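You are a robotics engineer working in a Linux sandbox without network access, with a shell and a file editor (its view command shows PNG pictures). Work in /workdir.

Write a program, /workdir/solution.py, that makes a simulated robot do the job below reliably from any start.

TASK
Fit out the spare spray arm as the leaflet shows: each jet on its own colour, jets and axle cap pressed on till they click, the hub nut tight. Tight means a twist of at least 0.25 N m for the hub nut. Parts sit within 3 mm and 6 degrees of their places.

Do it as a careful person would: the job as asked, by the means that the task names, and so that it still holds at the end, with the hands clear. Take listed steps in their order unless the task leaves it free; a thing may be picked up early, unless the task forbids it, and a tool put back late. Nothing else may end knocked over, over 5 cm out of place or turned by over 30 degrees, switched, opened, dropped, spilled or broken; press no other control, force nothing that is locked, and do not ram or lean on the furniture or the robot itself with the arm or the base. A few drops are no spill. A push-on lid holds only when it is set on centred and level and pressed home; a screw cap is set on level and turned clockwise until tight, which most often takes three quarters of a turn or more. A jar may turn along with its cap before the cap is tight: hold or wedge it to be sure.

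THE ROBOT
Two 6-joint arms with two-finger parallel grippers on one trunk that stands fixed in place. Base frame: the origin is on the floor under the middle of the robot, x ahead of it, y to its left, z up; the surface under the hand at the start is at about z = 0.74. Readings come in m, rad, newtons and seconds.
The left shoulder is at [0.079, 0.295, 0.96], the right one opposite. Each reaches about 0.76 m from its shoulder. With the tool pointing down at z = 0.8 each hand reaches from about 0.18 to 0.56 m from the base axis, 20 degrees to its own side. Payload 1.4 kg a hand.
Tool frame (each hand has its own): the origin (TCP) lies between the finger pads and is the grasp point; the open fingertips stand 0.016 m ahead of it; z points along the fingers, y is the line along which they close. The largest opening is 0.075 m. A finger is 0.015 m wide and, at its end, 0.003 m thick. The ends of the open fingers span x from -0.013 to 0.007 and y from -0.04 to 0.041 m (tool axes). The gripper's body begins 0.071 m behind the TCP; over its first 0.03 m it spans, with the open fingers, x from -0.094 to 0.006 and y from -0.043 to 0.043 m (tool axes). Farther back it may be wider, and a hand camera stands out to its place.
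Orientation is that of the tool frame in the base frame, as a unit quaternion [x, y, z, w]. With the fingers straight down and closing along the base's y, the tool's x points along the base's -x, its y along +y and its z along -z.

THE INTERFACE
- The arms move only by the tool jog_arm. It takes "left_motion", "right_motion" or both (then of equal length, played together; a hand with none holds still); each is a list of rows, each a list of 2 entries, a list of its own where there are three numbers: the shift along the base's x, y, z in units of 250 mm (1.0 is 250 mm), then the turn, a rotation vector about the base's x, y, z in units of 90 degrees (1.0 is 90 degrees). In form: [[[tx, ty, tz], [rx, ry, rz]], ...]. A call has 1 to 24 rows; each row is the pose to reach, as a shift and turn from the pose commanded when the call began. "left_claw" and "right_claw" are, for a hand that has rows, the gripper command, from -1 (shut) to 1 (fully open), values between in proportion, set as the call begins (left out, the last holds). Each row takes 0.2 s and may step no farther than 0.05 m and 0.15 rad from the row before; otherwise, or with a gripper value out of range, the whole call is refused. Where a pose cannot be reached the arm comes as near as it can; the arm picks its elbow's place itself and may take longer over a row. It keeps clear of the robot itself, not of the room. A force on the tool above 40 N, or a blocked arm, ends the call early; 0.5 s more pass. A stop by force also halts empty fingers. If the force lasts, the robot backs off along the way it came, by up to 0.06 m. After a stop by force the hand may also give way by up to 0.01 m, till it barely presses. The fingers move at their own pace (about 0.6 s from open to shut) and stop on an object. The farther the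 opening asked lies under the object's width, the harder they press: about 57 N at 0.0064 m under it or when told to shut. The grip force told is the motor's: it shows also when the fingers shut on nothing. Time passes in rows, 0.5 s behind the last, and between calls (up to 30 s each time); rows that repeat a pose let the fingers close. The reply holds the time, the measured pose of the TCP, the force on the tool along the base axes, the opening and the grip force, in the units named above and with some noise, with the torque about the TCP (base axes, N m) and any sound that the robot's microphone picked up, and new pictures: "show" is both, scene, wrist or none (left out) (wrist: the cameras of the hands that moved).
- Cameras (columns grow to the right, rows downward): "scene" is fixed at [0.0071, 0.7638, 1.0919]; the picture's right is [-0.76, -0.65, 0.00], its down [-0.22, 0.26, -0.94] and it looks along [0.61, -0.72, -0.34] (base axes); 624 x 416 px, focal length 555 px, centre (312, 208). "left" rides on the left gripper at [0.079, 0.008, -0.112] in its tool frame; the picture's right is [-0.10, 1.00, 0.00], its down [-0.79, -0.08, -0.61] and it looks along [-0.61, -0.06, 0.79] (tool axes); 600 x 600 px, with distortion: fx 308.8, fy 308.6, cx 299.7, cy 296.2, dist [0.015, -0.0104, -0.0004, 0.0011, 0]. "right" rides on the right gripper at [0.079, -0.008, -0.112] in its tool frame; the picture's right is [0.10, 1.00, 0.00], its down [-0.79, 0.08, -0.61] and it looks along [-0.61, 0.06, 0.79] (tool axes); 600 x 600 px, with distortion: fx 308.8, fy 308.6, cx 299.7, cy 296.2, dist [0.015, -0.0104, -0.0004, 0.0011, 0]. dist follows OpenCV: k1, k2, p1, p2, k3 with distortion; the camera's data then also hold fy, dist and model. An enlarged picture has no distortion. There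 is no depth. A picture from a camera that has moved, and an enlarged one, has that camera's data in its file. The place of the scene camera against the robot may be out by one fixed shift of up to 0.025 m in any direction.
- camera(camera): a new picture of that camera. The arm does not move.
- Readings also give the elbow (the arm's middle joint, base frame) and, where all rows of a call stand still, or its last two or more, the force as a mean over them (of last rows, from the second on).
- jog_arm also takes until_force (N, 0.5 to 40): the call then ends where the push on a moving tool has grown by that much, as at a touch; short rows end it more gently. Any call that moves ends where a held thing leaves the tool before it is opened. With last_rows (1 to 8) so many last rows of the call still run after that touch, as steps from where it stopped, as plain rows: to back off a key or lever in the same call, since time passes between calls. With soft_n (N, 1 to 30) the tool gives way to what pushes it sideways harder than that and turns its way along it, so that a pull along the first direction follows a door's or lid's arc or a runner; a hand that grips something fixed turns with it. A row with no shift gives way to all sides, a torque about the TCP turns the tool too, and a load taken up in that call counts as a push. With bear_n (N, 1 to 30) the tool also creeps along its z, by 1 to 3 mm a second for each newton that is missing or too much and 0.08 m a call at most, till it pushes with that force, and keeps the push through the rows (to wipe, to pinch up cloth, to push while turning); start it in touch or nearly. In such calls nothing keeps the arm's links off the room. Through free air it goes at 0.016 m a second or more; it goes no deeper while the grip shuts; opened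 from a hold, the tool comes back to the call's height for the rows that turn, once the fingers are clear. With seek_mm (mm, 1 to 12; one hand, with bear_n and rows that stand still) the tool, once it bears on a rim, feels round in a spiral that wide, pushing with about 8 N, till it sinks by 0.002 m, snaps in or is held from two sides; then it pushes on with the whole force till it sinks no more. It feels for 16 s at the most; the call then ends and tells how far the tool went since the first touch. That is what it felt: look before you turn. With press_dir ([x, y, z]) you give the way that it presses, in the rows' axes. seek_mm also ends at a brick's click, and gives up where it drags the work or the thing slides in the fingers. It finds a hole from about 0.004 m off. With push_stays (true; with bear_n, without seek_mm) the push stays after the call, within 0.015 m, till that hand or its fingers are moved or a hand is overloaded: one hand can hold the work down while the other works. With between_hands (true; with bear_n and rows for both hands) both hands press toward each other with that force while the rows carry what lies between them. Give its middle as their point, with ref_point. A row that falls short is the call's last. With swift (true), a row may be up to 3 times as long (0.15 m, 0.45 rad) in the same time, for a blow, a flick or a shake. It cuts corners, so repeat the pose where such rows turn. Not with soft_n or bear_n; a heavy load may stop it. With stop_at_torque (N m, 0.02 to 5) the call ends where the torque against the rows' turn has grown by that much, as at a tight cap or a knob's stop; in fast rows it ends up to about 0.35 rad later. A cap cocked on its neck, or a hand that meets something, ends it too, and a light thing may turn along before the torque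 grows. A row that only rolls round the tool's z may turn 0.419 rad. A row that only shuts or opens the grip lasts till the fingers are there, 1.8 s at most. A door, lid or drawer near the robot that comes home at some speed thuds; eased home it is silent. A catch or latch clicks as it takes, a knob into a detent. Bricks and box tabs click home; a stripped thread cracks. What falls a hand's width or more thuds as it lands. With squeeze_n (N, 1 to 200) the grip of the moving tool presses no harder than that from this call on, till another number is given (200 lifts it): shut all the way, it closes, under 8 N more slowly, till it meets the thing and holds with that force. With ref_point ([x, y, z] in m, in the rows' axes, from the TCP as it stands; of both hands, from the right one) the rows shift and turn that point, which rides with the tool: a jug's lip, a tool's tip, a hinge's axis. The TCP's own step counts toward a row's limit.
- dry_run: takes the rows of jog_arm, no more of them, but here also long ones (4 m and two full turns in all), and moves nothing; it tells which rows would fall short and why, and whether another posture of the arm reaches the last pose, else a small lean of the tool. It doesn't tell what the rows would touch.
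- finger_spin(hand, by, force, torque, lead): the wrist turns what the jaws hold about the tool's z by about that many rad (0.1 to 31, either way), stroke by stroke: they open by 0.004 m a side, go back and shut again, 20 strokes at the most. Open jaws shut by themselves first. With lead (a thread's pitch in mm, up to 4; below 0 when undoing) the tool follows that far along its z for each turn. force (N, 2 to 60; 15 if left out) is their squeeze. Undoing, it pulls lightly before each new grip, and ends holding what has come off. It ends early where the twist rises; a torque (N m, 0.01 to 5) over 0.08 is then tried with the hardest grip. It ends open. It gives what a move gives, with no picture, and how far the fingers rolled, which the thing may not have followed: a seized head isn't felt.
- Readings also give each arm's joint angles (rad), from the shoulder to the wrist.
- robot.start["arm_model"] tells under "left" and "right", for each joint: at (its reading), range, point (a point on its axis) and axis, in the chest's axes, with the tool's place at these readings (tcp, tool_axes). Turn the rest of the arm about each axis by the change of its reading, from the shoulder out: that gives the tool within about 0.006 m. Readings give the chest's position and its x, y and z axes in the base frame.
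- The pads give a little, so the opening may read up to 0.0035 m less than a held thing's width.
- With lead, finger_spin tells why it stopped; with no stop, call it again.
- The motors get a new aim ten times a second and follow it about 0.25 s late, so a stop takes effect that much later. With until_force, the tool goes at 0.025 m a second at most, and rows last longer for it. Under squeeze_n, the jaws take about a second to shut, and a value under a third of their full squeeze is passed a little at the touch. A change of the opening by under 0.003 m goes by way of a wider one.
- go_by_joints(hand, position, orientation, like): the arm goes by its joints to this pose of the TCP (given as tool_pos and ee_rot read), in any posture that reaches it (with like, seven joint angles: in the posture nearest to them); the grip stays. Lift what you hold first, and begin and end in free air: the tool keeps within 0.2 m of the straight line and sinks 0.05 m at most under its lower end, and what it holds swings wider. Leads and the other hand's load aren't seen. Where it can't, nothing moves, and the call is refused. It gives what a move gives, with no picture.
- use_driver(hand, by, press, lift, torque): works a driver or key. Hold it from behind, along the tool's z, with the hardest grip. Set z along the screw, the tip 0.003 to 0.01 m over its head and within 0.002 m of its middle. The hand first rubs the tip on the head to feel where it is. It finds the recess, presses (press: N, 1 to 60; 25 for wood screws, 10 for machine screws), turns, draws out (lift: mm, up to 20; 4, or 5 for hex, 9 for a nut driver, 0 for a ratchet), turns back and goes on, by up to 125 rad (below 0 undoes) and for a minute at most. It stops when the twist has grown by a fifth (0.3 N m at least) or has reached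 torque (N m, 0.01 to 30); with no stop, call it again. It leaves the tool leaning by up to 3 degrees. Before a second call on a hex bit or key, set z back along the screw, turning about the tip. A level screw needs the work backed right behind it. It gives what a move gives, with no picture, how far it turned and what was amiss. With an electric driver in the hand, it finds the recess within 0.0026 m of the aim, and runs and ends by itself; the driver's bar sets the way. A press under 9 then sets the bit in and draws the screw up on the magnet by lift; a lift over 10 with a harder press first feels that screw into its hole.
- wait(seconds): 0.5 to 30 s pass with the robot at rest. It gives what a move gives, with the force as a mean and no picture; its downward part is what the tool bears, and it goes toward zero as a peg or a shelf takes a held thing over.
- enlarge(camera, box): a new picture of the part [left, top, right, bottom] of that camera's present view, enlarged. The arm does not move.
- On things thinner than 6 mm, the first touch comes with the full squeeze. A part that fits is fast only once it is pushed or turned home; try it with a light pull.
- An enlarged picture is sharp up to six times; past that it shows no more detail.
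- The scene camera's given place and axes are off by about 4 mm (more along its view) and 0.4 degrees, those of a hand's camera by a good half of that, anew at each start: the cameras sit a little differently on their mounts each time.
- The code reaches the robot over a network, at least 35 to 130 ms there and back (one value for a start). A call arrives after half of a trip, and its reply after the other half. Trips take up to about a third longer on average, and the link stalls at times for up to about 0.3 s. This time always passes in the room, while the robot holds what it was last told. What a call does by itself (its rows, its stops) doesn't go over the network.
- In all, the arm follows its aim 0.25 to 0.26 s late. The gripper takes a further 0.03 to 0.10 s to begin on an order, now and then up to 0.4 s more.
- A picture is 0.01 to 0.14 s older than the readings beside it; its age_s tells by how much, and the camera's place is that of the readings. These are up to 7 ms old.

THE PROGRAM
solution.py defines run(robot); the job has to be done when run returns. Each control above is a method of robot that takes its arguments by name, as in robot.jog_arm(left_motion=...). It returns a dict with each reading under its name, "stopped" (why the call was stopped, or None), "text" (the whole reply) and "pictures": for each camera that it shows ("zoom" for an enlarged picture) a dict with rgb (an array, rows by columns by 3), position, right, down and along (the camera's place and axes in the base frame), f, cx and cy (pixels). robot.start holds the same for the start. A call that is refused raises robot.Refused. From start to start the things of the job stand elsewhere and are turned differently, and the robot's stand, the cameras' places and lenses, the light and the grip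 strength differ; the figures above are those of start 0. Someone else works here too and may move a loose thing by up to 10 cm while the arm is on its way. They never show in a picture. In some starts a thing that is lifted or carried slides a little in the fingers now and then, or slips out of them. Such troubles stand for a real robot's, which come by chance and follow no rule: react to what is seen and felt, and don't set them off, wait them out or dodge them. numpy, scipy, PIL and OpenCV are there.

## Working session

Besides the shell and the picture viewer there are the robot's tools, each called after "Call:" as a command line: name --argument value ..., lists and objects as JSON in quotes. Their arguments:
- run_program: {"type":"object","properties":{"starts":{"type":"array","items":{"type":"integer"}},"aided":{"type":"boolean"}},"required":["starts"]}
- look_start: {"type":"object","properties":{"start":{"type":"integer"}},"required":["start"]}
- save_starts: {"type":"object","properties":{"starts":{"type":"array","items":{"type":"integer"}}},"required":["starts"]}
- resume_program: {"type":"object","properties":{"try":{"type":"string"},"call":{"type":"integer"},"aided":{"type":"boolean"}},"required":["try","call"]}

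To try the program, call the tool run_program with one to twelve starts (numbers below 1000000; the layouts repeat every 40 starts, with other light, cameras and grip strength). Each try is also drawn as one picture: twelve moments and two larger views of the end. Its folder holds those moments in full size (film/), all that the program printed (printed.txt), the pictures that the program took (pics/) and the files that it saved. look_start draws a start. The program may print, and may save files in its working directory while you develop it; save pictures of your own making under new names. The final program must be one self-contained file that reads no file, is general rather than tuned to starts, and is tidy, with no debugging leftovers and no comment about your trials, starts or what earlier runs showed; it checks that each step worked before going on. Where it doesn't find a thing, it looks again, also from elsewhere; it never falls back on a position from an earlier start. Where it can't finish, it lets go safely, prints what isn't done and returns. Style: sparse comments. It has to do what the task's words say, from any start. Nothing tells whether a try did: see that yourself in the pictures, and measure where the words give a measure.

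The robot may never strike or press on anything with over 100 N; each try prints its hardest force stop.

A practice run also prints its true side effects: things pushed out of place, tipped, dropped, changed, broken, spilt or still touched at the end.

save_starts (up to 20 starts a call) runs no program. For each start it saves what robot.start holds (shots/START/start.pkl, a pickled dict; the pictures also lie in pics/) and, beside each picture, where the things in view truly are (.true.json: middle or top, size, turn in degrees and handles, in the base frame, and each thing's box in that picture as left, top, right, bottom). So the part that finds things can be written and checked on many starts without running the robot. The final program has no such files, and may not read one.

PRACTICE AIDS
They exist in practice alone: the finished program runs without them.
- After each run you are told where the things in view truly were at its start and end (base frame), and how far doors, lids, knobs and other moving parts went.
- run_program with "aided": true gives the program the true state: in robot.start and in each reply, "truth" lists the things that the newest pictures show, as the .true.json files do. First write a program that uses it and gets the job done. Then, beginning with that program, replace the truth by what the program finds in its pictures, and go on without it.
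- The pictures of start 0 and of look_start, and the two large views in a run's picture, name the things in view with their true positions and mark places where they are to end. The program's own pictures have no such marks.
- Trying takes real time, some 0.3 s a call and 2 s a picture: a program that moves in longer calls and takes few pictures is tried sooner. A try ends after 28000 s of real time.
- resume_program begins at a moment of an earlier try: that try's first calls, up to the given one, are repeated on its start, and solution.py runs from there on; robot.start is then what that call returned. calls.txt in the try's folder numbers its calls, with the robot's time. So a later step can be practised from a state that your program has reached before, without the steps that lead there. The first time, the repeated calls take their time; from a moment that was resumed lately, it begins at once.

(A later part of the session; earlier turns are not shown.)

```bash
cd /workdir && cat src/a_geometry.py src/b_shapes.py
```

```text
"""Fits out the spare spray arm in the leaflet's order, guided by the hand cameras."""
import cv2
import numpy as np
from scipy.ndimage import gaussian_filter1d
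from scipy.spatial.transform import Rotation

MM = 1e-3
DEG = np.pi / 180
UP = np.array([0.0, 0.0, 1.0])
TABLE = 0.74
norm = np.linalg.norm


def turn(vector):
    return cv2.Rodrigues(np.asarray(vector, float))[0]


def turn_of(matrix):
    return Rotation.from_matrix(matrix).as_rotvec()


def about_z(angle):
    return turn([0, 0, angle])


def unit(v):
    return v / np.maximum(norm(v, axis=-1, keepdims=True), 1e-12)


def wrap(angle):
    return (angle + np.pi) % (2 * np.pi) - np.pi


def angle_between(a, b):
    return np.arctan2(norm(np.cross(a, b)), a @ b)


def swing(a, b):
    """The shortest rotation that takes direction a to direction b."""
    return turn(unit(np.cross(a, b) + [1e-9, 0, 0]) * angle_between(a, b))


def grid(*axes):
    return np.stack(np.meshgrid(*axes, indexing="ij"), -1).reshape(-1, len(axes))


# ---------------------------------------------------------------- kinematics

UPPER_ARM, FOREARM, WRIST, ELBOW_BEND = 0.264, 0.2522, 0.074, 0.2402
TOOL = np.array([0.044, 0.0, 0.1663])
JOINT_RANGE = np.array([[-2.583, 3.019], [-1.536, 2.059], [0.035, 3.054],
                        [-1.536, 1.536], [0.035, 3.107], [-2.059, 2.059]])


def shoulder(side):
    return np.array([0.06, 0.3 * side, 0.96])


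def tool_rotation(yaw, lean=0.0):
    """Fingers down, then swung forward by lean about the level line along which they close."""
    return about_z(yaw) @ turn([0, np.pi - lean, 0])


def yaw_and_lean(rot):
    yaw = np.arctan2(-rot[0, 1], rot[1, 1])
    return yaw, np.arctan2(rot[:, 2] @ about_z(yaw)[:, 0], -rot[2, 2])


def bearing(pos, side):
    d = pos - shoulder(side)
    return np.arctan2(d[1], d[0])


def forward(q, side):
    pitches = np.array([q[1], q[1] + q[2] - ELBOW_BEND, q[1] + q[2] + q[3]])
    links = np.array([UPPER_ARM, FOREARM, WRIST])
    base = about_z(-side * q[0])
    rot = (base @ turn([0, pitches[2], 0]) @ turn([side * (np.pi / 2 - q[4]), 0, 0])
           @ about_z(-side * q[5]))
    wrist = base @ [0.02 + links @ np.sin(pitches), 0, links @ np.cos(pitches)]
    return shoulder(side) + wrist + rot @ TOOL, rot


def solve(pos, rot, side):
    """Joint angles for a tool pose, and by how much the arm stays short of its full stretch."""
    w = pos - rot @ TOOL - shoulder(side)
    heading = np.arctan2(w[1], w[0])
    m = about_z(-heading) @ rot
    pitch = np.arctan2(m[0, 2], m[2, 2]) % (2 * np.pi)
    out = np.hypot(w[0], w[1]) - 0.02 - WRIST * np.sin(pitch)
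    up = w[2] - WRIST * np.cos(pitch)
    c = np.clip((out**2 + up**2 - UPPER_ARM**2 - FOREARM**2) / (2 * UPPER_ARM * FOREARM), -1, 1)
    elbow = np.arccos(c)
    lift = np.arctan2(out, up) - np.arctan2(FOREARM * np.sin(elbow), UPPER_ARM + FOREARM * c)
    q = np.array([-side * heading, lift, elbow + ELBOW_BEND, pitch - lift - elbow - ELBOW_BEND,
                  np.pi / 2 + side * np.arcsin(m[1, 2]), -side * np.arctan2(m[1, 0], m[1, 1])])
    return q, UPPER_ARM + FOREARM - np.hypot(out, up)


def gravity_load(q):
    """Rough gravity torques on the three pitch joints."""
    upper = UPPER_ARM * np.sin(q[1])
    fore = FOREARM * np.sin(q[1] + q[2] - ELBOW_BEND)
    hand = 0.12 * np.sin(q[1] + q[2] + q[3])
    return 9.8 * np.array([2.65 * upper + 1.6 * fore + hand, 1.6 * fore + hand, hand])


# An arm's errors: six joint offsets, its mount's turn and shift, and the sag of three joints.
ERROR_MEAN = np.array([0] * 12 + [0.8, 2.5, 5]) * 1e-3
ERROR_SPREAD = np.array([15, 12, 15, 40, 40, 50, 8, 12, 3, 12, 8, 5, 0.6, 3, 5]) * 1e-3
BACKLASH = np.array([1.2, 1.2, 1.5, 2.5, 2.5, 2.5]) * 1e-3


def joint_errors(q, errors):
    return errors[:6] + np.r_[0, errors[12:] * gravity_load(q), 0, 0]


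def true_pose(pos, rot, side, errors):
    q = solve(pos, rot, side)[0]
    p, r = forward(q + joint_errors(q, errors), side)
    p += pos - forward(q, side)[0]
    mount = turn(errors[6:9])
    return shoulder(side) + errors[9:12] + mount @ (p - shoulder(side)), mount @ r


def motor_pose(pos, rot, side, errors):
    p, r = pos, rot
    for _ in range(4):
        got, got_rot = true_pose(p, r, side, errors)
        p, r = p + pos - got, rot @ got_rot.T @ r
    return p, r


def within_reach(pos, rot, side, spare, spare_angle=0.04):
    """Whether a motor pose keeps off the arm's full stretch and off the joint stops."""
    q, slack = solve(pos, rot, side)
    return bool(slack > spare and np.minimum(q - JOINT_RANGE[:, 0], JOINT_RANGE[:, 1] - q).min() > spare_angle)


# ---------------------------------------------------------------- shapes

def circle(radius, z, angles):
    """Points and tangents of a level circle; angles may be a count."""
    if np.isscalar(angles):
        angles = np.arange(angles) * 2 * np.pi / angles
    c, s = np.cos(angles), np.sin(angles)
    return np.stack([radius * c, radius * s, z + 0 * c], 1), np.stack([-s, c, 0 * c], 1)


class Shape:
    """A round part. Its outline of (radius, height) in mm runs up the outside and down the bore.

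    It is gripped across width, with the fingertips bite above its foot.
    """

    def __init__(self, outline, width, bite, rough=0.0, reversible=False):
        self.outline = np.array(outline) * MM
        self.faces = np.roll(self.outline, -1, 0) - self.outline
        self.radius, self.height = self.outline.max(0)
        self.bore = self.outline[:, 0].min()
        self.lip = np.flatnonzero(self.outline[:, 1] == self.height)[-1]
        self.width, self.bite, self.rough, self.reversible = width * MM, bite * MM, rough * MM, reversible
        corners = np.round(self.outline * 1e4).astype(np.int32)
        self.section = cv2.erode(cv2.fillPoly(np.zeros((200, 300), np.uint8), [corners], 1, offset=(0, 10)),
                                 np.ones((5, 5)))

    def covers(self, points, eye):
        """Which points the part hides from eye, all in its own frame."""
        rays = unit(eye - points)
        nearest = ((self.height / 2 * UP - points) * rays).sum(1, keepdims=True)
        steps = nearest + np.linspace(-1, 1, 70) * np.hypot(self.radius, self.height / 2)
        along = points[:, None] + rays[:, None] * steps.clip(0.5 * MM)[..., None]
        rows, columns = along[..., 2] * 1e4 + 10.5, np.hypot(along[..., 0], along[..., 1]) * 1e4 + 0.5
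        return self.section[rows.clip(0, 199).astype(int), columns.clip(0, 299).astype(int)].any(1)

    def facing(self, i, eye, angles):
        toward = eye[0] * np.cos(angles) + eye[1] * np.sin(angles)
        return self.faces[i, 1] * (toward - self.outline[i, 0]) > self.faces[i, 0] * (eye[2] - self.outline[i, 1])

    def edges(self, eye, bore=True):
        """Points and tangents of the silhouettes and creases that show from eye."""
        far, heading = np.hypot(eye[0], eye[1]), np.arctan2(eye[1], eye[0])
        edges = []
        for i in range(len(self.outline) if bore else self.lip):
            (r, z), (dr, dz) = self.outline[i], self.faces[i]
            count = max(12, int(64 * r / self.radius)) if r else 0
            angles = heading + np.linspace(0, 2 * np.pi, count, endpoint=False)
            below, above = self.facing(i - 1, eye, angles), self.facing(i, eye, angles)
            sharp = unit(self.faces[i]) @ unit(self.faces[i - 1]) < 0.6
            edges.append(circle(r, z, angles[(below ^ above) | (below & sharp)]))
            graze = (r + dr * (eye[2] - z) / dz) / far if dz > 2 * MM else 1
            if abs(graze) < 1:
                steps = max(1, int(10 * dz / self.radius))
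                t = (np.arange(steps)[:, None] + 0.5) / steps
                for a in heading + np.arccos(graze), heading - np.arccos(graze):
                    along = about_z(a) @ [dr, 0, dz]
                    edges.append((about_z(a) @ [r, 0, z] + t * along, unit(along) + 0 * t))
        points, tangents = (np.vstack(e) for e in zip(*edges))
        seen = ~self.covers(points, eye)
        return points[seen], tangents[seen]

    def skin(self, eye):
        """Points on the outer faces that show from eye."""
        points = []
        for i, (r, z) in enumerate(self.outline + self.faces / 2):
            if i < self.lip or self.faces[i, 0] > 0 == z:
                angles = np.linspace(0, 2 * np.pi, 2 + int(80 * r * norm(self.faces[i]) / self.radius**2))
                points.append(circle(r, z, angles[self.facing(i, eye, angles)])[0])
        return np.vstack(points)

    def hull(self, pos, axis):
        points = np.vstack([circle(r, z, 16)[0] for r, z in self.outline[:self.lip]])
        return points @ swing(UP, axis).T + pos


JET = Shape([(8, 0), (8, 10.5), (6.9, 13.2), (5.1, 16), (2, 16), (2, 9), (4.3, 9), (4.3, 0)], 16, 3)
SHAPES = {
    "red jet": JET, "blue jet": JET, "yellow jet": JET,
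    "seal": Shape([(18.7, 0), (20, 1.5), (20, 4.5), (18.7, 6), (14, 6), (12.5, 4.5), (12.5, 1.5), (14, 0)],
                  40, -0.5, reversible=True),
    "bush": Shape([(22, 0), (22, 2.2), (17.4, 2.2), (17.4, 12), (12.4, 12), (12.4, 0)], 35, 4.5),
    "nut": Shape([(19.6, 0), (20.6, 1), (20.6, 16), (19.6, 17), (13.1, 17), (12.1, 16), (12.1, 1), (13.1, 0)],
                 42, 4.5, rough=0.5, reversible=True),
    "washer": Shape([(13, 0), (13, 4.8), (5.4, 4.8), (5.4, 0)], 26, -0.5, reversible=True),
    "disc": Shape([(28, 0), (28, 8.9), (20, 11.5), (10, 13.7), (5.5, 14), (5.5, 0)], 56, 2),
    "cap": Shape([(11, 0), (11, 11.2), (9.1, 15), (0, 15), (0, 10), (3.9, 10), (3.9, 0)], 22, 3.5),
}

# The spray arm in its own frame: origin under the hub, y along it toward the end with four stubs.
STUBS = np.array([(0, 195), (3, 155), (-4, 115), (6, 72), (-6, -60), (5, -97), (0, -197.5)]) * MM
STUB_KINDS = [c + " jet" for c in ("red", "blue", "yellow", "blue", "yellow", "blue", "red")]
HUB, AXLE = np.zeros(2), np.array([0, -150]) * MM
DECK, STUB_TOP, HUB_TOP, AXLE_TOP = 16 * MM, 26.2 * MM, 53.2 * MM, 47 * MM
RING_RADIUS, DOT_RADIUS, MOUTH_RADIUS = 10 * MM, 1.8 * MM, 7.8 * MM

FINGER = np.array([(-39.1, 0.9, -24.1), (-7.7, 0, 15.9), (5.2, 0, 15.9), (6.4, 2.3, 15.9),
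                   (6.6, 7, -11.8), (7, 20.3, -44.6)]) * MM

TINTS = {"red jet": (1, -0.5, -0.5), "blue jet": (-0.7, -0.3, 1), "yellow jet": (0.5, 0.5, -1),
         "dark": (-0.33, -0.33, -0.33), "tray": (-1.2, 1.8, 0)}
```

```bash
cd /workdir && cat src/c_vision.py
```

```text
# ---------------------------------------------------------------- pictures

class View:
    """A hand camera's picture together with the pose of the tool that took it."""

    def __init__(self, picture, tool, mount, gap):
        self.rgb = picture["rgb"].astype(np.float32)
        self.size = np.array(self.rgb.shape[1::-1])
        self.focal = np.array([picture["f"], picture.get("fy", picture["f"])])
        self.centre = np.array([picture["cx"], picture["cy"]])
        self.dist = np.array(picture.get("dist", np.zeros(5)), float)
        self.gap = gap
        self.mount = mount
        self.set_tool(tool)
        self.hidden = np.zeros(self.rgb.shape[:2], np.uint8)
        root = np.array([(-94, 0, -68), (10, 0, -68), (10, 34, -58)]) * MM
        for sign in 1, -1:
            for piece in FINGER[:5], np.vstack([FINGER[[0, 4, 5]], root]):
                self.hide((piece + [0, gap / 2, 0]) * [1, sign, 1] @ tool[1].T + tool[0], 1.5 * MM)
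        self.hide(grid([-0.096, 0.012], [-0.045, 0.045], [-0.064, -0.14]) @ tool[1].T + tool[0], MM)

    def set_tool(self, tool):
        self.tool = tool
        self.pos, self.rot = tool[0] + tool[1] @ self.mount[0], tool[1] @ self.mount[1]

    def depth(self, points):
        return (points - self.pos) @ self.rot[:, 2]

    def scale(self, points):
        """Pixels per metre."""
        return self.focal[0] / np.maximum(self.depth(points), 0.01)

    def project(self, points):
        c = (points - self.pos) @ self.rot
        z = np.maximum(c[..., 2], 0.005)
        x, y = c[..., 0] / z, c[..., 1] / z
        r = np.minimum(x * x + y * y, 2.5)
        k1, k2, p1, p2, k3 = self.dist
        gain = 1 + r * (k1 + r * (k2 + r * k3)) + 2 * (p1 * y + p2 * x).clip(-0.1, 0.1)
        return np.stack([x * gain + p2 * r, y * gain + p1 * r], -1) * self.focal + self.centre

    def on_level(self, pixels, z):
        lens = np.array([[self.focal[0], 0, self.centre[0]], [0, self.focal[1], self.centre[1]], [0, 0, 1]])
        flat = cv2.undistortPoints(np.asarray(pixels, float).reshape(-1, 1, 2), lens, self.dist)[:, 0]
        rays = np.c_[flat, np.ones(len(flat))] @ self.rot.T
        return self.pos + rays * ((z - self.pos[2]) / np.minimum(rays[:, 2:], -1e-3))

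    def footprint(self, cell):
        """Grid lines over the part of the table that is seen steeply enough."""
        pixels = grid(*[np.linspace(4, size - 5, 20) for size in self.size])
        points = self.on_level(pixels, TABLE)
        points = np.vstack([points[self.sees(points)], self.pos, self.pos + 0.02])
        return [np.arange(low, high, cell) for low, high in zip(points.min(0), points.max(0))][:2]

    def from_above(self, xs, ys, z):
        """The picture laid on a level grid, and where it is valid."""
        points = grid(xs, ys, [z]).reshape(len(xs), len(ys), 3)
        return self.sample(self.project(points)), self.sees(points)

    def sees(self, points):
        distance = norm(points - self.pos, axis=-1)
        return (self.shows(self.project(points)) & (self.depth(points) > 0.55 * distance)
                & (self.pos[2] - points[..., 2] > 0.8 * distance * np.minimum(1, distance / 0.8)))

    def hide(self, points, margin):
        hull = cv2.convexHull(np.round(self.project(points)).astype(np.int32))
        cv2.fillConvexPoly(self.hidden, hull, 1)
        cv2.polylines(self.hidden, [hull], True, 1, 1 + int(2 * margin * self.scale(points.mean(0))))

    def hide_part(self, shape, pos, axis):
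        """Masks a part but for what shows through its bore."""
        before = self.hidden.copy()
        self.hide(shape.hull(pos, axis), MM)
        if shape.bore > 5 * MM:
            through = np.ones_like(before)
            for z in 0, shape.height:
                rim = self.project(circle(shape.bore - 0.8 * MM, z, 24)[0] @ swing(UP, axis).T + pos)
                through &= cv2.fillConvexPoly(0 * before, np.round(rim).astype(np.int32), 1)
            self.hidden = np.where(through, before, self.hidden)

    def shows(self, pixels):
        inside = ((pixels > 2) & (pixels < self.size - 3)).all(-1)
        at = np.clip(np.round(pixels), 0, self.size - 1).astype(int)
        return inside & (self.hidden[at[..., 1], at[..., 0]] == 0)

    def sample(self, pixels):
        at = np.clip(pixels, -9, 9999).astype(np.float32).reshape(-1, *pixels.shape[-2:])
        got = cv2.remap(self.rgb, at, None, cv2.INTER_LINEAR, borderMode=cv2.BORDER_REPLICATE)
        return got.reshape(*pixels.shape[:-1], 3)

    def edge_normals(self, points, tangents):
        pixels = self.project(points)
        along = unit(self.project(points + 1e-4 * tangents) - pixels)
        return pixels, np.c_[-along[:, 1], along[:, 0]]

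    def contrast(self, inner, outer, tints):
        """Edge strength, about 1 for a faint edge; with tints, the drop of that tint outward."""
        if tints is None:
            return norm(inner - outer, axis=-1) / (0.25 * np.sqrt((inner + outer).sum(-1) + 120))
        return ((inner - outer) * tints[:, None]).sum(-1) / 10

    def best_shift(self, points, tangents, tints, reach, skin=None, kind=None):
        """The shift in pixels that lays edges and a coloured skin best on the picture, and its score."""
        pixels, normals = self.edge_normals(points, tangents)
        step = max(1.0, reach / 12)
        shifts = grid(*[np.arange(-int(reach / step), int(reach / step) + 1) * step] * 2)
        at = pixels[:, None] + shifts
        side = normals[:, None] * step
        strength = self.contrast(self.sample(at - side), self.sample(at + side), tints)
        score = (np.sqrt(strength.clip(0, 12)) * self.shows(at)).mean(0)
        if kind:
            at = self.project(skin)[:, None] + shifts
            score *= 0.2 + (likeness(self.sample(at), kind) * self.shows(at)).mean(0)
        best = (score * (1 - 0.08 * (norm(shifts, axis=1) / reach) ** 2)).argmax()
        return shifts[best], score[best]

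    def edge_offsets(self, pixels, normals, tints, reach):
        """How far along each normal the best edge lies, and its strength."""
        steps = np.arange(-reach - 2.5, reach + 2.51, 0.5)
        strip = gaussian_filter1d(self.sample(pixels[:, None] + steps[:, None] * normals[:, None]), 1, axis=1)
        strength = self.contrast(strip[:, 3:-5], strip[:, 5:-3], tints)
        steps = steps[4:-4]
        mid, before, after = strength[:, 1:-1], strength[:, :-2], strength[:, 2:]
        peaks = np.where((mid > before) & (mid >= after), mid, 0)
        pick = np.arange(len(pixels)), (peaks / (1 + (steps[1:-1] / reach) ** 2)).argmax(1)
        bend = np.minimum(before[pick] - 2 * mid[pick] + after[pick], -1e-6)
        return steps[1:-1][pick[1]] + np.clip(0.25 * (before[pick] - after[pick]) / bend, -1, 1), peaks[pick]


class Fit:
    """A rigid model laid on the edges of a view; spread is the doubt in its turn and position."""

    def __init__(self, view, model, pos, rot, spread, reaches, start=None, blur=0.35):
        prior = np.diag(1 / np.square(spread))
        self.pos, self.rot = start or (pos, rot)
        for reach in reaches:
            points, tangents, tints = model((view.pos - self.pos) @ self.rot)
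            self.points = points @ self.rot.T + self.pos
            pixels, normals = view.edge_normals(self.points, tangents @ self.rot.T)
            offsets, strength = view.edge_offsets(pixels, normals, tints, reach)
            self.shown = view.shows(pixels)
            trust = np.clip(strength - 0.5, 0, 1) * self.shown
            slope = np.stack([((view.project(self.points + e) - pixels) * normals).sum(1)
                              for e in np.eye(3) * 1e-5], 1) * 1e5
            jacobian = np.c_[np.cross(self.points - self.pos, slope), slope]
            away = np.r_[turn_of(self.rot @ rot.T), self.pos - pos]
            width, misfit = max(blur, reach / 4), offsets
            for _ in range(5):
                weights = trust / (1 + (misfit / width) ** 2) / (3 * width) ** 2
                self.covariance = np.linalg.inv(jacobian.T * weights @ jacobian + prior)
                step = self.covariance @ (jacobian.T @ (weights * offsets) - prior @ away)
                misfit = offsets - jacobian @ step
            self.pos, self.rot = self.pos + step[3:], turn(step[:3]) @ self.rot
        self.agrees = (trust > 0.3) & (np.abs(misfit) < 2.2 * width)
        self.support = self.agrees.sum() / max(self.shown.sum(), 1)


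def fit_part(view, kind, pos, axis, doubt, spread, bore=True):
    """Looks for a part within doubt of pos; quality tells how well outline and colour agree."""
    shape, rot, scale = SHAPES[kind], swing(UP, axis), view.scale(pos)
    eye = (view.pos - pos) @ rot
    points, tangents, skin = (p @ rot.T for p in (*shape.edges(eye, bore), shape.skin(eye)))
    deep = min(doubt, 3 * spread[5])
    depths = np.linspace(-deep, deep, 1 + 2 * int(deep * scale * shape.radius / view.depth(pos) / 2))
    trials = []
    for at in pos + unit(pos - view.pos) * (depths - depths.mean())[:, None]:
        shift, score = view.best_shift(points + at, tangents, None, max(3, doubt * scale), skin + at, kind)
        trials.append((score, at + view.rot[:, :2] @ shift / scale))
    start = max(trials, key=lambda t: t[0])[1]
    fine = max(1.5, (0.45 * MM + shape.rough) * scale)
    fit = Fit(view, lambda eye: (*shape.edges(eye, bore), None), pos, rot, spread,
              (fine + 0.7 * MM * scale, fine + 0.3 * MM * scale, fine, fine), (start, rot),
              max(0.45, shape.rough * scale))
    fit.quality = (0.3 + 0.7 * fit.support) * stands_out(view, kind, fit.pos, fit.rot)
    return fit


def stands_out(view, kind, pos, rot):
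    """How far a part's place has its colour and differs from what lies around it, from 0 to 1."""
    shape = SHAPES[kind]
    skin = view.project(shape.skin((view.pos - pos) @ rot) @ rot.T + pos)
    hull, ways = view.project(shape.hull(pos, rot[:, 2])), circle(1, 0, 32)[0][:, :2]
    outline, step = hull[(hull @ ways.T).argmax(0)], ways * (1.2 + 1.2 * MM * view.scale(pos))
    shown = view.shows(outline + step) & view.shows(outline - step)
    if shown.sum() < 8 or not view.shows(skin).any():
        return 0.0
    inner, outer = view.sample(outline - step)[shown], view.sample(outline + step)[shown]
    differs = 1 - likeness(outer, kind)
    if kind in ("seal", "bush", "nut", "cap"):
        differs = ramp(norm(np.log((inner + 8) / (outer + 8)), axis=1), 0.08, 0.25)
    colour = likeness(view.sample(skin)[view.shows(skin)], kind).mean()
    return ramp(colour, 0.05, 0.6) * ramp(differs.mean(), 0.3, 0.9) * min(1, 0.5 + shown.mean())


def best_of(fits, least):
    best = max(fits, key=lambda fit: fit.quality)
    return best if best.quality > least else None


def resting_part(view, kind, middle, levels):
    """A loose part near middle, upright on one of the levels or toppled on the last, or None."""
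    shape = SHAPES[kind]
    upright = best_of([fit_part(view, kind, np.r_[middle[:2], z], UP, 0.012, [0.005] * 3 + [0.02, 0.02, 0.003],
                                z == levels[-1]) for z in levels], -1)
    if upright.quality > 0.85:
        return upright
    if upright.quality > 0.3:
        middle = upright.pos
    fits = []
    tilts = [90, 118] if shape is JET else [115] if kind == "bush" else [90]
    for tilt, heading in np.r_[[[180, 0]], grid(tilts, np.arange(0, 360, 30))] * DEG:
        axis = about_z(heading) @ [np.sin(tilt), 0, np.cos(tilt)]
        pos = middle - axis * shape.height / 2
        pos[2] += levels[-1] - shape.hull(pos, axis)[:, 2].min()
        fits.append(fit_part(view, kind, pos, axis, 0.006, [0.15 if tilt < 3 else 0.005] * 3 + [0.02, 0.02, 0.002]))
        fits[-1].quality -= 0.08
    return best_of([upright] + fits, 0.6)


def held_part(view, kind, pos, axis):
    """A part between the fingers, which may have slid or swung there, or None."""
    fits = [fit_part(view, kind, pos, axis, 0.004, [0.05] * 3 + [0.003] * 3)]
    if fits[0].quality < 0.85:
        half = SHAPES[kind].height / 2
        for angle in np.arange(-36, 37, 12) * DEG:
            swung = turn(view.tool[1][:, 1] * angle) @ axis
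            fits.append(fit_part(view, kind, pos + (axis - swung) * half, swung, 0.008, [0.1] * 3 + [0.004] * 3))
            fits[-1].quality -= 0.04
    return best_of(fits, 0.55)


def part_on_post(view, kind, seat, travel):
    """A part that is on a post, at most travel above its seat, or None."""
    fits = [fit_part(view, kind, seat + UP * rise, UP, 0.002, [0.03] * 3 + [0.0004, 0.0004, 0.004], False)
            for rise in np.arange(0, travel + 0.002, 0.004)]
    return best_of([fit for fit in fits if norm((fit.pos - seat)[:2]) < 0.004] or fits[:1], 0.6)


def arm_edges(eye, covered):
    """The coloured rings, the dots on the bare stubs and the hub's dark mouth."""
    edges = [(*circle(MOUTH_RADIUS, HUB_TOP, 40), "dark")]
    for i, (xy, kind) in enumerate(zip(STUBS, STUB_KINDS)):
        toward = np.arctan2(eye[1] - xy[1], eye[0] - xy[0])
        arc = 1.7 if i in covered else 2.1
        points, tangents = circle(RING_RADIUS, DECK, toward + np.linspace(-arc, arc, 28))
        edges.append((points + np.r_[xy, 0], tangents, kind))
        if i not in covered:
            points, tangents = circle(DOT_RADIUS, STUB_TOP, 12)
            edges.append((points + np.r_[xy, 0], tangents, "dark"))
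    return (np.vstack([e[0] for e in edges]), np.vstack([e[1] for e in edges]),
            np.vstack([np.tile(TINTS[e[2]], (len(e[0]), 1)) for e in edges]))


def fit_arm(view, pos, rot, covered, tilt_doubt):
    """The spray arm near a known pose, or None."""
    points, tangents, tints = arm_edges((view.pos - pos) @ rot, covered)
    points, tangents = points @ rot.T + pos, tangents @ rot.T
    shown = view.shows(view.project(points))
    if shown.sum() < 45:
        return None
    scale = np.median(view.scale(points[shown]))
    shift, _ = view.best_shift(points[shown], tangents[shown], tints[shown], max(4, 6 * MM * scale))
    fit = Fit(view, lambda eye: arm_edges(eye, covered), pos, rot, [tilt_doubt] * 2 + [0.06] + [0.02] * 3,
              (6, 5, 4, 2.5, 1.5, 1.5), (pos + view.rot[:, :2] @ shift / scale, rot))
    return fit if fit.agrees.sum() >= 40 and fit.support > 0.5 else None


def camera_shift(views):
    """How far a hand camera sits off its given place, from the outline of the open fingers."""
    points, tangents = [], []
    for sign in 1, -1:
        corners = (FINGER + [0, views[0].gap / 2, 0]) * [1, sign, 1]
        for a, b, count in zip(corners, corners[1:], (14, 5, 2, 10, 12)):
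            t = (np.arange(count)[:, None] + 1) / (count + 1)
            points.append(a + t * (b - a))
            tangents.append(unit(b - a) + 0 * t)
    points, tangents = np.vstack(points), np.vstack(tangents)
    found = []
    for view in views:
        pos, rot = view.tool
        hidden, view.hidden = view.hidden, 0 * view.hidden
        trials = []
        for at in pos + view.rot[:, 2] * np.arange(-10, 11, 2)[:, None] * MM:
            shift, score = view.best_shift(points @ rot.T + at, tangents @ rot.T, None, 12)
            trials.append((score, at + view.rot[:, :2] @ shift / view.scale(at)))
        start = max(trials, key=lambda t: t[0])[1]
        fit = Fit(view, lambda eye: (points, tangents, None), pos, rot, [1e-5] * 3 + [0.004] * 3,
                  (4, 2.5, 1.5, 1.5), (start, rot))
        found.append((pos - fit.pos) @ rot)
        view.hidden = hidden
    return np.median(found, axis=0)


def ramp(values, zero, one):
    return np.clip((values - zero) / (one - zero), 0, 1)


def likeness(rgb, kind):
    """How well colours suit a kind of thing, from 0 to 1."""
    logs = np.log(rgb + 8)
    red, yellow, light = logs[..., 0] - logs[..., 1], logs[..., 1] - logs[..., 2], logs.max(-1)
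    if kind == "red jet":
        return ramp(red - yellow, 0.28, 0.5) * ramp(red, 0.5, 0.7)
    if kind == "blue jet":
        return ramp(-yellow - red, 0.35, 0.7) * ramp(-yellow, 0.1, 0.3)
    if kind == "yellow jet":
        return ramp(yellow - red, 0.35, 0.55) * ramp(yellow - 2.2 * red, 0, 0.2) * ramp(red, -0.2, -0.1)
    if kind == "washer":
        return ramp(yellow, 0.5, 0.65) * ramp(red - 0.3 * yellow, -0.02, 0.1) * ramp(light, 4.3, 4.8)
    if kind == "disc":
        return ramp(-red, 0.2, 0.45) * ramp(yellow, 0, 0.2)
    if kind == "bush":
        return ramp(red, 0.24, 0.14) * ramp(yellow, -0.03, 0.04) * ramp(yellow, 0.45, 0.3) * ramp(light, 4.6, 5.1)
    if kind == "wood":
        return ramp(red, 0.2, 0.3) * ramp(red - yellow, 0.45, 0.3) * ramp(red - yellow, -0.15, -0.05)
    grey = ramp(np.abs(red), 0.26, 0.14) * ramp(np.abs(yellow), 0.32, 0.2)
    if kind == "nut":
        return grey * ramp(light, 5.35, 5.1)
    if kind in ("seal", "cap"):
        return grey * ramp(light, 4.7, 4.2)
    return grey


def spot_arm(view):
    """A rough pose of the spray arm from the pattern of its coloured rings, or None."""
    grey = likeness(view.rgb, "grey")
    spots = []
    for kind in sorted(set(STUB_KINDS)):
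        mask = ((likeness(view.rgb, kind) > 0.15) & (view.hidden == 0)).astype(np.uint8)
        for x, y, w, h, _ in cv2.connectedComponentsWithStats(cv2.dilate(mask, np.ones((5, 5))))[2][1:]:
            at = view.on_level([x + w / 2 - 0.5, y + h / 2 - 0.5], TABLE + DECK)[0]
            if 0.01 < (max(w, h) - 4) / view.scale(at) < 0.045 and grey[max(0, y - 3):y + h + 3, max(0, x - 3):x + w + 3].mean() > 0.25:
                spots.append((kind, complex(at[0], at[1])))
    if len(spots) < 3:
        return None
    places = np.array([s[1] for s in spots])
    suits = np.array([[s[0] == kind for s in spots] for kind in STUB_KINDS])
    model = STUBS[:, 0] + 1j * STUBS[:, 1]
    pairs = np.argwhere(suits)
    best = 2.4, None, None
    for i, a in pairs:
        for j, b in pairs[pairs[:, 0] > i]:
            gain = (places[a] - places[b]) / (model[i] - model[j])
            if 0.82 < abs(gain) < 1.2:
                origin = places[a] - gain * model[i]
                misses = np.where(suits, np.abs((origin + gain * model)[:, None] - places), 1).min(1)
                score = np.maximum(0, 1 - (misses / 0.012) ** 2).sum() - 2 * abs(abs(gain) - 1)
                best = max(best, (score, origin, gain), key=lambda t: t[0])
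    _, origin, gain = best
    if gain is None:
        return None
    hub = view.pos + (np.array([origin.real, origin.imag, TABLE + DECK]) - view.pos) / abs(gain)
    return hub - DECK * UP, about_z(np.angle(gain))


def spot_parts(view, allowed):
    """Kinds and places of round things of the right size and colour."""
    cell = 2 * MM
    xs, ys = view.footprint(cell)
    ways = circle(1, 0, 16)[0][:, :2]
    rims = []
    for level in 2, 9, 16:
        top, valid = view.from_above(xs, ys, TABLE + level * MM)
        gx, gy = np.gradient(cv2.GaussianBlur(np.log(top + 16), (0, 0), 0.6), axis=(0, 1))
        xx, xy, yy = (gx * gx).sum(-1), (gx * gy).sum(-1), (gy * gy).sum(-1)
        slopes = np.sqrt(np.abs([c * c * xx + 2 * c * s * xy + s * s * yy for c, s in ways[:8].tolist()]))
        edges = np.sqrt(ramp(slopes - np.roll(slopes, 4, 0), 0.025, 0.3)) * valid
        rims.append(np.array([cv2.dilate(e, np.ones((3, 3))) for e in edges]))
    rims = np.max(rims, axis=0)
    distance = norm(grid(*[np.arange(-19, 20)] * 2), axis=1).reshape(39, 39) * cell
    zone = allowed(grid(xs, ys)).reshape(len(xs), len(ys))
    for kind, shape in SHAPES.items():
        outline = np.mean([np.roll(rims[i % 8], -np.round(way * (shape.radius - 0.5 * MM) / cell).astype(int), (0, 1))
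                           for i, way in enumerate(ways)], axis=0)
        face = (distance < shape.radius - 2 * MM) & (distance > shape.bore + MM)
        around = (distance > shape.radius + 4 * MM) & (distance < shape.radius + 10 * MM)
        suits = cv2.filter2D(likeness(top, kind) * valid, -1, face / face.sum() - 0.4 * around / around.sum())
        score = cv2.GaussianBlur(outline * suits, (0, 0), 0.8) * zone
        peaks = np.argwhere((score > 0.22) & (score == cv2.dilate(score, np.ones((11, 11)))))
        for i, j in sorted(peaks, key=lambda p: -score[tuple(p)])[:4]:
            yield kind, np.array([xs[i], ys[j]])
```

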